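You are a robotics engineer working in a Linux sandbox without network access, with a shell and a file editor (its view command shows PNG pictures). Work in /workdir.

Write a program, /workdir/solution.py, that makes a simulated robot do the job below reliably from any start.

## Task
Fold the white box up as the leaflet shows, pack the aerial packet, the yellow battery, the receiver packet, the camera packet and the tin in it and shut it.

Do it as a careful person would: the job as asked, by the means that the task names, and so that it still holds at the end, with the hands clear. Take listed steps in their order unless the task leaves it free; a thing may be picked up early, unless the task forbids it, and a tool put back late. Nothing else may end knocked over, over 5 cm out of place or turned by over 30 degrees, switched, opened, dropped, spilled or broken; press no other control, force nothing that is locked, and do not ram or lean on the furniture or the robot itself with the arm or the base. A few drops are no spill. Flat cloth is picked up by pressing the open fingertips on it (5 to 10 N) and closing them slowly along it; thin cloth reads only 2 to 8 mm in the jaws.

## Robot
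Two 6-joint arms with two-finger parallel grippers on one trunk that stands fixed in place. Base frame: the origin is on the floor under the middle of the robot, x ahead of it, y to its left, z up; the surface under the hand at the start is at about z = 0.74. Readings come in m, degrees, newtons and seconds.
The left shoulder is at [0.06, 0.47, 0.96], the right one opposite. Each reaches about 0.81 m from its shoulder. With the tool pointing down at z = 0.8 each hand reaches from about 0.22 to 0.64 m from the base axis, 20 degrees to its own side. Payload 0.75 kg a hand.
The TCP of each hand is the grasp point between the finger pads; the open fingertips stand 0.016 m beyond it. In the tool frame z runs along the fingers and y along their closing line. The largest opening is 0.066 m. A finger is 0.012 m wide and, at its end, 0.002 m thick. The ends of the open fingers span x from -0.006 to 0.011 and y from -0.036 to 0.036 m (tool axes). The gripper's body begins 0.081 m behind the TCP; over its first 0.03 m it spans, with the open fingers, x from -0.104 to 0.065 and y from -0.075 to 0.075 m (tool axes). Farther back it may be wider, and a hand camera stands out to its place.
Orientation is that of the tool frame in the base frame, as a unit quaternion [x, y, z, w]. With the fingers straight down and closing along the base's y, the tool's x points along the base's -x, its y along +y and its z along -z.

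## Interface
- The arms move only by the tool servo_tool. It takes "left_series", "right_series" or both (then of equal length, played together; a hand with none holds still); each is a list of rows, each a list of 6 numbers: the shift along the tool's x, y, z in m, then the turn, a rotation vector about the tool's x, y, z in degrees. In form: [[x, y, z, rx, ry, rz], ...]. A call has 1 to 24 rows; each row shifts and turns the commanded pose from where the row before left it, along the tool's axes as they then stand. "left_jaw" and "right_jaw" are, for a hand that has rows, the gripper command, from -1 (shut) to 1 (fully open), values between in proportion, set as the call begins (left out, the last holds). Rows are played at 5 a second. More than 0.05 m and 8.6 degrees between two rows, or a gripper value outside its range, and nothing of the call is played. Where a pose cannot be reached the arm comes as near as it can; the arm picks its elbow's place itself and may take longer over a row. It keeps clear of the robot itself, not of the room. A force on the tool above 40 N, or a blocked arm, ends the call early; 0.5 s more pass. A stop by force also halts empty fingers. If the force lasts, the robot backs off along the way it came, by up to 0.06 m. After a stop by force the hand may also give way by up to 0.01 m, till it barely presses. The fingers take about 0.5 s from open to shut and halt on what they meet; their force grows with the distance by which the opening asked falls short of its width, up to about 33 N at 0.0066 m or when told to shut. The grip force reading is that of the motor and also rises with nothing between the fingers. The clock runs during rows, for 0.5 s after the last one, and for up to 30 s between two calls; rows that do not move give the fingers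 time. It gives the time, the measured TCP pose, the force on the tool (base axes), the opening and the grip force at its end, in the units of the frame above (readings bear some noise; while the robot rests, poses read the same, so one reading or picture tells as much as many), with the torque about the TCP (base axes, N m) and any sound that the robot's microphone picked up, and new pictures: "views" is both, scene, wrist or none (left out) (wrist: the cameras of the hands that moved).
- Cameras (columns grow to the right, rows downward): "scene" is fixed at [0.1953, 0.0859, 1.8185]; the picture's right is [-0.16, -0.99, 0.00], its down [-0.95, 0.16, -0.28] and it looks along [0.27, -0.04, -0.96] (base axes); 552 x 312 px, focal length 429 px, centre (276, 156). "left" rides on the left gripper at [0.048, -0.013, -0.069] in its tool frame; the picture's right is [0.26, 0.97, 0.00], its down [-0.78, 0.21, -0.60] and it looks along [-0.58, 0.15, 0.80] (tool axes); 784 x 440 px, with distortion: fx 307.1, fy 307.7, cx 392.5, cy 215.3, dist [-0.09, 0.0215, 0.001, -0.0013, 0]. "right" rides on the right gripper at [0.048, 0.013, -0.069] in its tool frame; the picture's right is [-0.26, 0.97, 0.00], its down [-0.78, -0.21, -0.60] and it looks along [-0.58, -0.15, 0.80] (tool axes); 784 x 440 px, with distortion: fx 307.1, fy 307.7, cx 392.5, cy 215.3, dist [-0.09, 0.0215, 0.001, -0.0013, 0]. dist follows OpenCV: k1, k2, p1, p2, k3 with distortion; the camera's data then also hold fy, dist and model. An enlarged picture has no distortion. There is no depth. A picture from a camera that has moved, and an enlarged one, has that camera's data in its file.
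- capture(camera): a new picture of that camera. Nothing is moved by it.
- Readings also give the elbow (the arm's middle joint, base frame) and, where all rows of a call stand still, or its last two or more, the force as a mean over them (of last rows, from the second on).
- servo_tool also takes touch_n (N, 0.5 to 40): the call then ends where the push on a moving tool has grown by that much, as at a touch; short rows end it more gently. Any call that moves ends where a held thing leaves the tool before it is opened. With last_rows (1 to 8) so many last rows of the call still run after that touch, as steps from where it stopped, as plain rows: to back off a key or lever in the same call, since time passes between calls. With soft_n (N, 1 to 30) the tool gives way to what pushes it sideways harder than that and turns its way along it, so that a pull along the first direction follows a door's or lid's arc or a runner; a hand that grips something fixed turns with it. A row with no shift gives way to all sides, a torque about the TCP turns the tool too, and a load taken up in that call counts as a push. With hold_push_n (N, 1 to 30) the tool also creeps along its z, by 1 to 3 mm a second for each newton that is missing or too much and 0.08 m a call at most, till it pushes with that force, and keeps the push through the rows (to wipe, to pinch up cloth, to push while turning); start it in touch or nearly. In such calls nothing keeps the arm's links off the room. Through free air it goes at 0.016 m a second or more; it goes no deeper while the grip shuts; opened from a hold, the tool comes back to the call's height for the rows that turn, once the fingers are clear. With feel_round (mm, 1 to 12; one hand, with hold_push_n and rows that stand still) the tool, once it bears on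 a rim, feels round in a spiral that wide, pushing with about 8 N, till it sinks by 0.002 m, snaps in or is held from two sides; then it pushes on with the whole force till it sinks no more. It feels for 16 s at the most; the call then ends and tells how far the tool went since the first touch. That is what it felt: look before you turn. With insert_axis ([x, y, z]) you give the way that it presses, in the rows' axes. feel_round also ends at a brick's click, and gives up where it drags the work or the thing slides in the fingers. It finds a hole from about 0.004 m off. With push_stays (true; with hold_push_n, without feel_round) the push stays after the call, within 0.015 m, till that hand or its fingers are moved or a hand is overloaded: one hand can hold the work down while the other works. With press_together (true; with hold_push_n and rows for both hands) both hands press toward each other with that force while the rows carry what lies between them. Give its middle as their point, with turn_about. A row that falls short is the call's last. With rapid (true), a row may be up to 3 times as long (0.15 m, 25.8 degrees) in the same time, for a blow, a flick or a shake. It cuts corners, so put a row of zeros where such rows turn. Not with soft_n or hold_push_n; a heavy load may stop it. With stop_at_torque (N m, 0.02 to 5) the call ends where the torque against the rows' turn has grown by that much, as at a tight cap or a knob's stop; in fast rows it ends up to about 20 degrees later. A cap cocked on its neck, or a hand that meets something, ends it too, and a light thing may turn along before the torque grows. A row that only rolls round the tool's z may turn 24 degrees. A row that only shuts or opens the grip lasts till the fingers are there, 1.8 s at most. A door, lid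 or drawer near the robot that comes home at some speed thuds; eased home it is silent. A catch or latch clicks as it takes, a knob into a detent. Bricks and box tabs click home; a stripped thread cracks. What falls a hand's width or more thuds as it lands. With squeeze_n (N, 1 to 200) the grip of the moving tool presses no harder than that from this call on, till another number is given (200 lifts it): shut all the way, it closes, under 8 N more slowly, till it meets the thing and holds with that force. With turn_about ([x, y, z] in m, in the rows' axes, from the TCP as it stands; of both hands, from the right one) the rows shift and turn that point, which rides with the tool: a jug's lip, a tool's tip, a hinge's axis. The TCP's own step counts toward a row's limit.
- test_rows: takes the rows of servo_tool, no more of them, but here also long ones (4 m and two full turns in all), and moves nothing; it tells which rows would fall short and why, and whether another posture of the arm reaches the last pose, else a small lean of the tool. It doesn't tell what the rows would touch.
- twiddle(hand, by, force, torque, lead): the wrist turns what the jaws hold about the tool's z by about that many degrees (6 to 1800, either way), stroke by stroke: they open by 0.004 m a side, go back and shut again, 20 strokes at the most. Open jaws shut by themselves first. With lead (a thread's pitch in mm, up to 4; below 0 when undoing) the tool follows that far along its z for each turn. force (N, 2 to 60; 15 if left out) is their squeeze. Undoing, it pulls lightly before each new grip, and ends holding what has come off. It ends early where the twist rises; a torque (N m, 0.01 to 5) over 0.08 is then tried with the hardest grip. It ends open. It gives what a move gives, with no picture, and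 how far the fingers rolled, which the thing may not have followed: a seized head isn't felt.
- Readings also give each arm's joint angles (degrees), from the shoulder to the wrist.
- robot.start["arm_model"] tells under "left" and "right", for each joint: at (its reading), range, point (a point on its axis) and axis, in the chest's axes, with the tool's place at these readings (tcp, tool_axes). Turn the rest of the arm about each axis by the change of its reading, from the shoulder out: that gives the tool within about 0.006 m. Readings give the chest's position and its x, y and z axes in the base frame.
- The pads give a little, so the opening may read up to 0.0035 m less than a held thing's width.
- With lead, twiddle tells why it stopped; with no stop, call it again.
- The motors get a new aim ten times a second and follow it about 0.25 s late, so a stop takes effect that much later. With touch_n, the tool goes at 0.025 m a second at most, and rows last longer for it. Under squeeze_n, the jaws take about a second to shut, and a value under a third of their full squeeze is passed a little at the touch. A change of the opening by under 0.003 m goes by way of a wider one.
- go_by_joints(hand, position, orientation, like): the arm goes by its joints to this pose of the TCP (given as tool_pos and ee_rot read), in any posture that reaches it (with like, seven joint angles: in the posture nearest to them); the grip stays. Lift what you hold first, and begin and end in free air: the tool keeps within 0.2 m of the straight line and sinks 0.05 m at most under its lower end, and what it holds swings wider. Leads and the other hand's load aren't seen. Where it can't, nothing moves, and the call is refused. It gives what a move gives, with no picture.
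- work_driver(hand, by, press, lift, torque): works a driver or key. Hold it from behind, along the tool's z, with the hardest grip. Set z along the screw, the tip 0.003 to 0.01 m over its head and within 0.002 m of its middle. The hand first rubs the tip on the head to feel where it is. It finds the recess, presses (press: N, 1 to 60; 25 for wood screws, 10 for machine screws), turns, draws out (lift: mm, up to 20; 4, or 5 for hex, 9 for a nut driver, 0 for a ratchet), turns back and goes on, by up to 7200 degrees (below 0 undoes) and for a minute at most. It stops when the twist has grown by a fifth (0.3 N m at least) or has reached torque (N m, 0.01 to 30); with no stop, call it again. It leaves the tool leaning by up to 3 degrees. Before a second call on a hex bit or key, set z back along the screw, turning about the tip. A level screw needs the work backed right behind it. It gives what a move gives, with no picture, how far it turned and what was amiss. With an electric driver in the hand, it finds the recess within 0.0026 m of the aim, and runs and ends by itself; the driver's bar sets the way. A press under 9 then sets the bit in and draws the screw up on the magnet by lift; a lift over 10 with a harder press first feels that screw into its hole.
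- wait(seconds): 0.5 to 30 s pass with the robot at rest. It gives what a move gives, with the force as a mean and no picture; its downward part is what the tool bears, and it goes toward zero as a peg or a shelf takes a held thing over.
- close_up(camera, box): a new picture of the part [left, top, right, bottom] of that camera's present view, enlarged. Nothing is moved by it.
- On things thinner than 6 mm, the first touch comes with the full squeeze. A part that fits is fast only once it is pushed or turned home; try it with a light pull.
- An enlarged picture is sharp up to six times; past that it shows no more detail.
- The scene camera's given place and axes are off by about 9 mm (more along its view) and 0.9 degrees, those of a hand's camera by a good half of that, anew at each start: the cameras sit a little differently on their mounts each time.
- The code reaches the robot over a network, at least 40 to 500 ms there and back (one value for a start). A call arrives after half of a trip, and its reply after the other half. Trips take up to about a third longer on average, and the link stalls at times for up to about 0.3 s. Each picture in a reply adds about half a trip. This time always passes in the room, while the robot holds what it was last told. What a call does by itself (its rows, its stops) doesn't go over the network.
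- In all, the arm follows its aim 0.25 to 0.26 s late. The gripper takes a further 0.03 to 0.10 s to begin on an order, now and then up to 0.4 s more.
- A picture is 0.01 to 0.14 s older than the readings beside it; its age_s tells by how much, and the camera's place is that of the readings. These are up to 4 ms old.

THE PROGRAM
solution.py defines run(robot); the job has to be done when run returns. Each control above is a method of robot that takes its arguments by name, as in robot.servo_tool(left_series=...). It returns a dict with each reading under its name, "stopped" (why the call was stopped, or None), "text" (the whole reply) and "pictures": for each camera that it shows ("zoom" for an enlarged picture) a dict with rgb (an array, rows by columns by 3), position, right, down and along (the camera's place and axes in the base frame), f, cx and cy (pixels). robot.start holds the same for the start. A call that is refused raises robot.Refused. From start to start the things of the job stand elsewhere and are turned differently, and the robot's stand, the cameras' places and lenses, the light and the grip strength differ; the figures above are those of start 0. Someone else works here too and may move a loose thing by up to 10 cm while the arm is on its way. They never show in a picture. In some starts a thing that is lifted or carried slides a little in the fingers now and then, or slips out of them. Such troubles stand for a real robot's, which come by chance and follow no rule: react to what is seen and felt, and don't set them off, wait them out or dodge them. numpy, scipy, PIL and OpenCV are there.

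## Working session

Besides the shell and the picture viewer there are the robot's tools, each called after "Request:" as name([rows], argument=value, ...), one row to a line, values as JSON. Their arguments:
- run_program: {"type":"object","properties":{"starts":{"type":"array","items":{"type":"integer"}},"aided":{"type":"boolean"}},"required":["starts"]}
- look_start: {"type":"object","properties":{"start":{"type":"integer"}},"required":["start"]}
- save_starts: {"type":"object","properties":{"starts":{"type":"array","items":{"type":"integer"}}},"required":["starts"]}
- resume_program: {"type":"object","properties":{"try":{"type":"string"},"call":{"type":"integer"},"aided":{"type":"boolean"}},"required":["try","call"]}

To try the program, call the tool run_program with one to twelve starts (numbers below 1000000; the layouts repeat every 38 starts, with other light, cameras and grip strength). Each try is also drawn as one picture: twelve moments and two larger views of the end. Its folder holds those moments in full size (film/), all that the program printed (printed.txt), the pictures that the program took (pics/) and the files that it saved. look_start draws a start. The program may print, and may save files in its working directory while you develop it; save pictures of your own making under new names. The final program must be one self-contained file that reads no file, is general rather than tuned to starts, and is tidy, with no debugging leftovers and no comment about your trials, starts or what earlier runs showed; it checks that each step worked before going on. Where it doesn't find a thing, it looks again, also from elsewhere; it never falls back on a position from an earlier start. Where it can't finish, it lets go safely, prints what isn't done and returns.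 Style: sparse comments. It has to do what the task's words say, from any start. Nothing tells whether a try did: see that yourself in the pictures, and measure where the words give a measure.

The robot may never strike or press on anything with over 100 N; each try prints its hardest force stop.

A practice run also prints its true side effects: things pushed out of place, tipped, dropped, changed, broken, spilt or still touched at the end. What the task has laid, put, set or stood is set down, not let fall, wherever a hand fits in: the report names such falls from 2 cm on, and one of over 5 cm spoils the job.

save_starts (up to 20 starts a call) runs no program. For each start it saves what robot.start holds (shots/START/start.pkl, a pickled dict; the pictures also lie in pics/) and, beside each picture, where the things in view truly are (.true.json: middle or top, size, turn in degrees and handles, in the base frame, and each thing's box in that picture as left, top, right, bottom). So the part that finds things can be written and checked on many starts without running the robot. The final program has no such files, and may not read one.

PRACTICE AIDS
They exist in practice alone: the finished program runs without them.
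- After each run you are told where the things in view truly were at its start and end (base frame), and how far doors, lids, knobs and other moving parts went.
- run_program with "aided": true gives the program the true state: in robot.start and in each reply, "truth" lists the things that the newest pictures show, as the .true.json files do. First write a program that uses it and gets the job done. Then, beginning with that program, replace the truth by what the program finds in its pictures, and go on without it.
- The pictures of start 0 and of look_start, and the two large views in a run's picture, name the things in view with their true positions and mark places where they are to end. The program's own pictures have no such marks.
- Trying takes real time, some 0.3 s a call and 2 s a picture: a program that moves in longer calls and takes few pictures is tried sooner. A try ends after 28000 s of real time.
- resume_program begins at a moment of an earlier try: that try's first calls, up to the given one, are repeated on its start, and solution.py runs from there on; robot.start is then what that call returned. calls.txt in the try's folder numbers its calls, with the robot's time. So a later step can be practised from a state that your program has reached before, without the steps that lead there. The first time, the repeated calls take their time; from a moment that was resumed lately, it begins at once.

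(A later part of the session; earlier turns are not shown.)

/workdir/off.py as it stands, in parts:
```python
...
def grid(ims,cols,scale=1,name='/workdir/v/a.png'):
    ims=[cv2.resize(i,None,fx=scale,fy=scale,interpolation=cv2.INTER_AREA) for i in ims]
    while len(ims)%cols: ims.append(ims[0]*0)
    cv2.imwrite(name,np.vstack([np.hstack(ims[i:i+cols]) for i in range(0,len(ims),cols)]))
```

View /workdir/v/a.png

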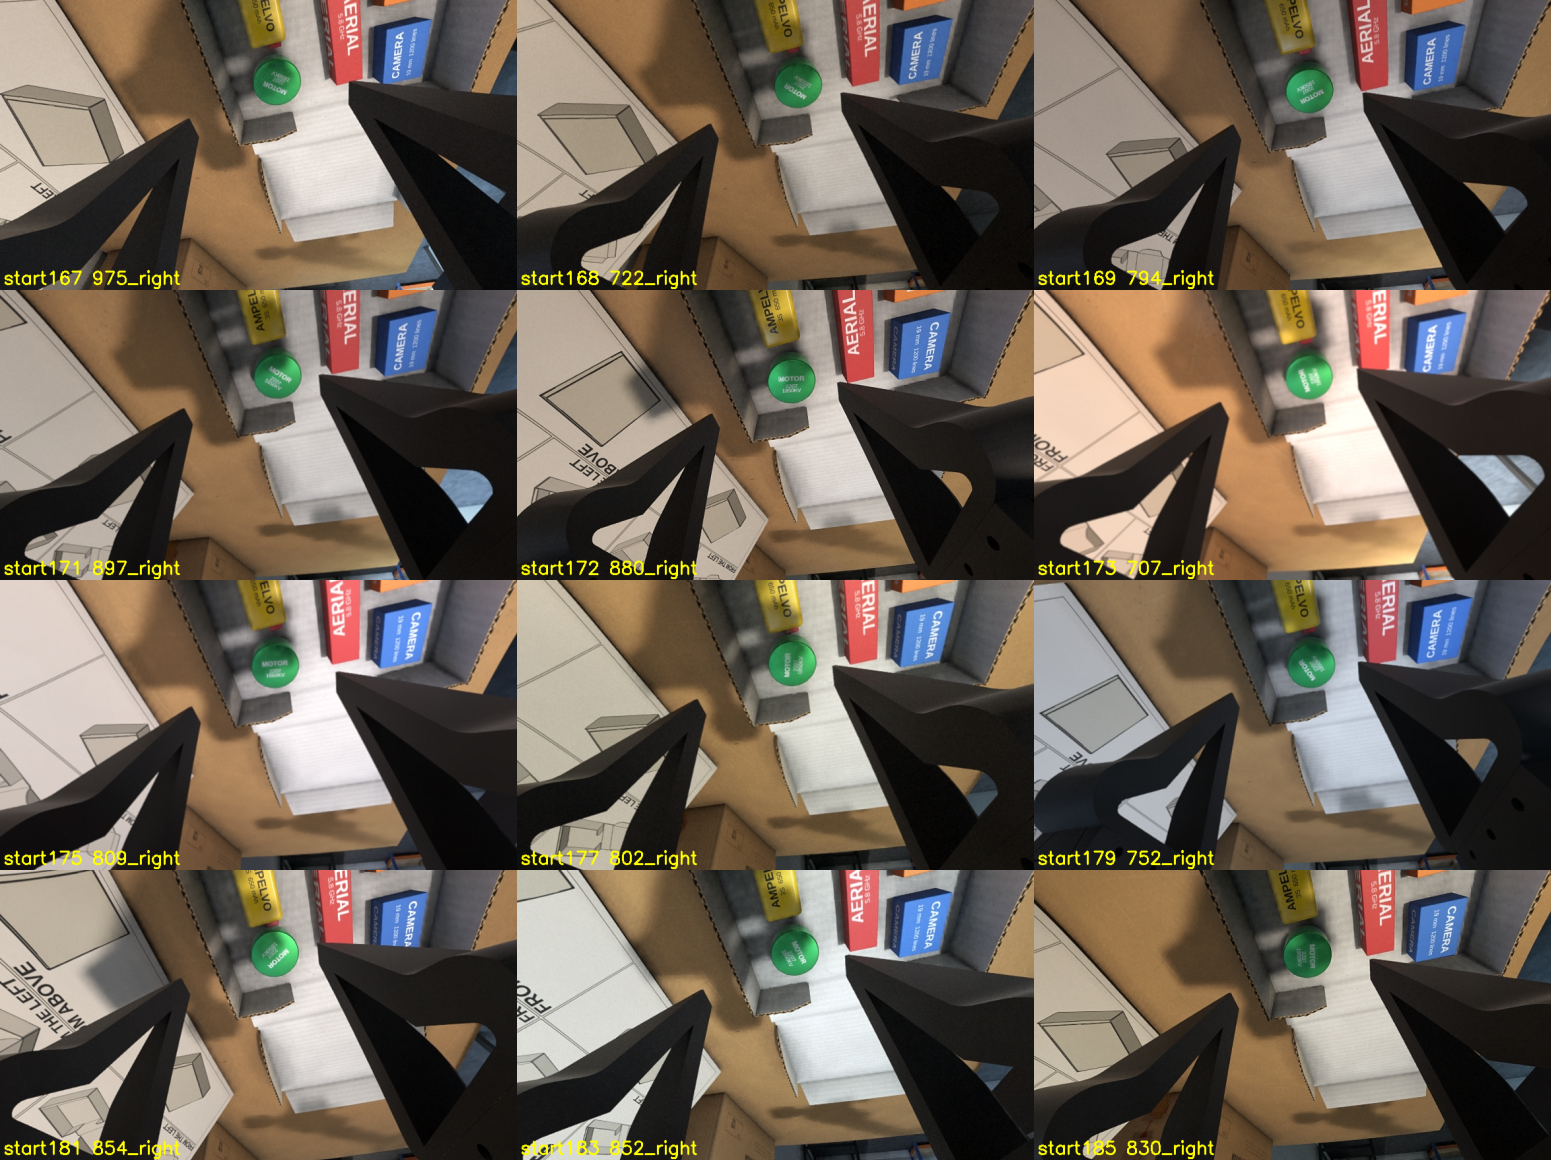

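View /workdir/v/b.png

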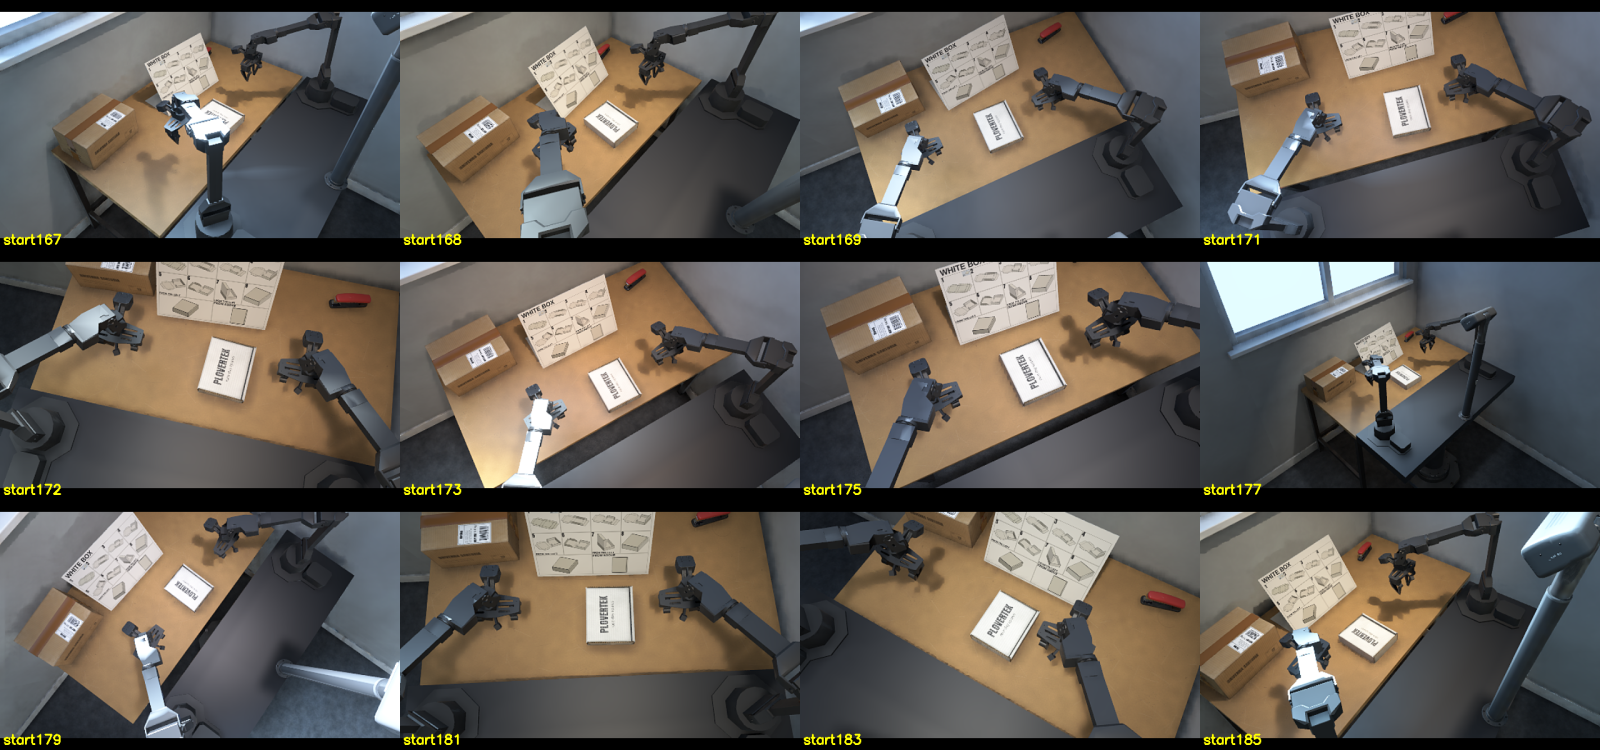

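View /workdir/v/c.png

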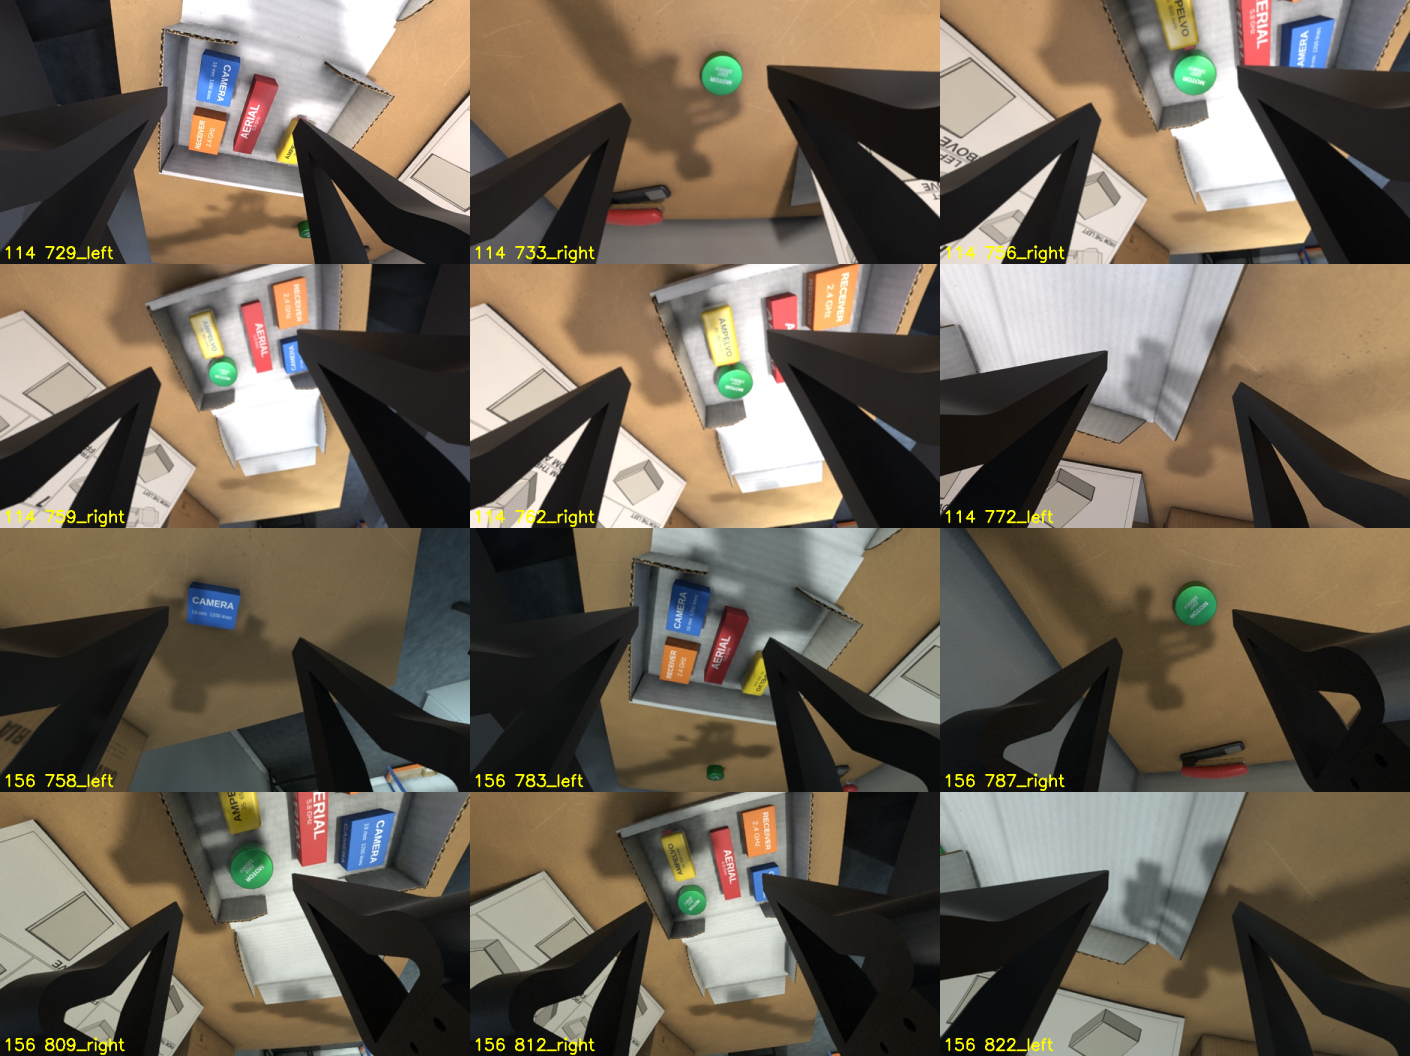

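```bash
cd /workdir && cat > inside3.py <<'E'
from off import *
first=dict(zip((167,168,169,171,172,173,175,177,179,181,183,185),(975,722,794,897,880,707,809,802,752,854,852,830)))
ims=[]
for s,n in first.items():
    P=sorted(glob.glob(f'runs/073_start{s}/pics/*.png'),key=lambda p:int(p.split('/')[-1].split('_')[0]))
    p=[p for p in P if int(p.split('/')[-1].split('_')[0])>n][0]
    i=cv2.imread(p)[:300,200:660].copy(); cv2.putText(i,f'{s} '+p.split('/')[-1][:-4],(5,290),0,0.8,(0,255,255),2); ims.append(i)
grid(ims,4,0.85)
E
python3 inside3.py; md5sum solution.py; grep -nE "open\(|pickle|imread|imwrite|truth|np\.load|json" solution.py; awk 'length>120' solution.py | wc -l; grep -n "#" solution.py | wc -l
```

```text
913bb7334237adbcb6dbe3a8ab122446  solution.py
2229:        def measure_open():
0
18
```

View /workdir/v/a.png

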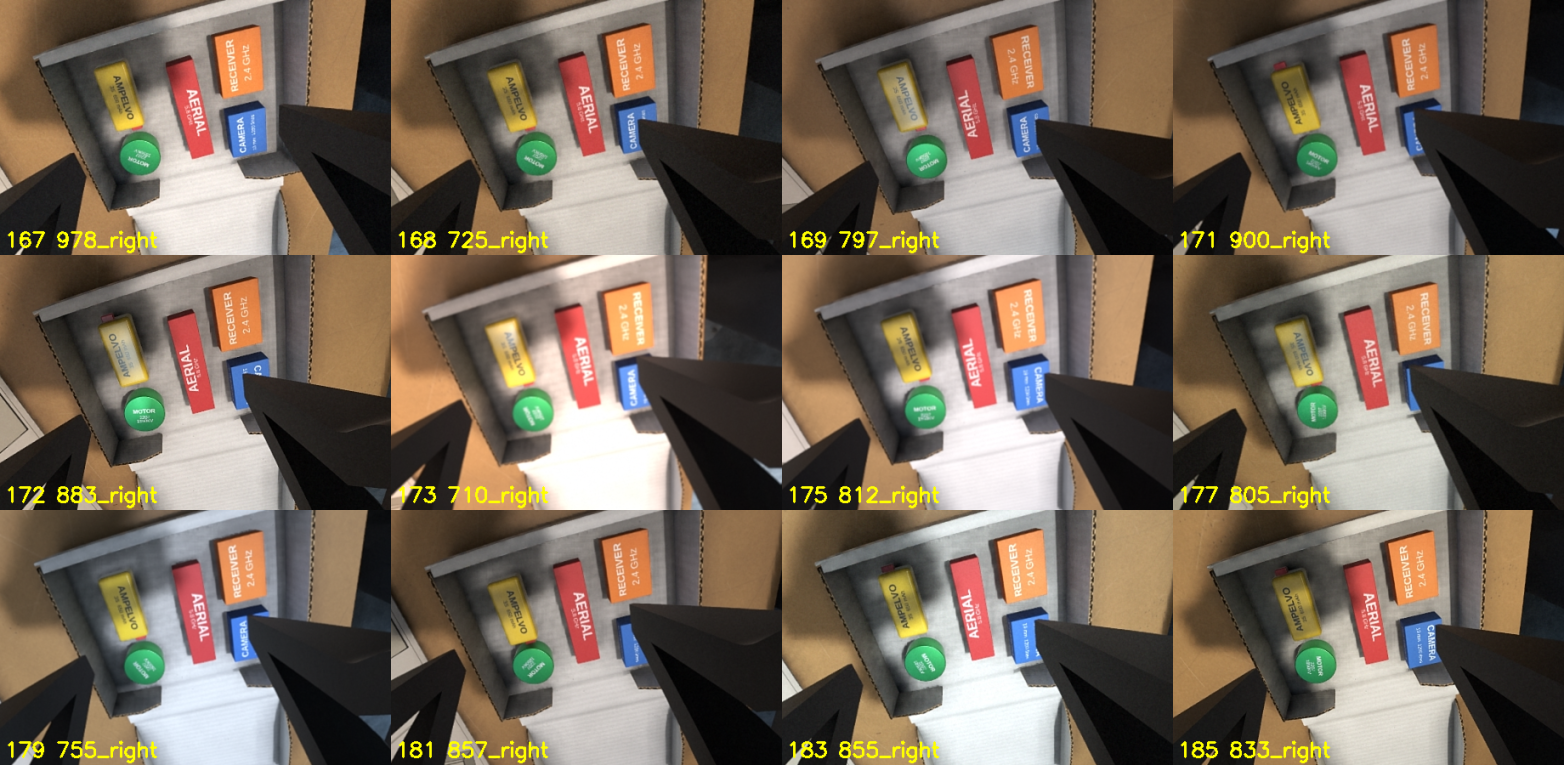

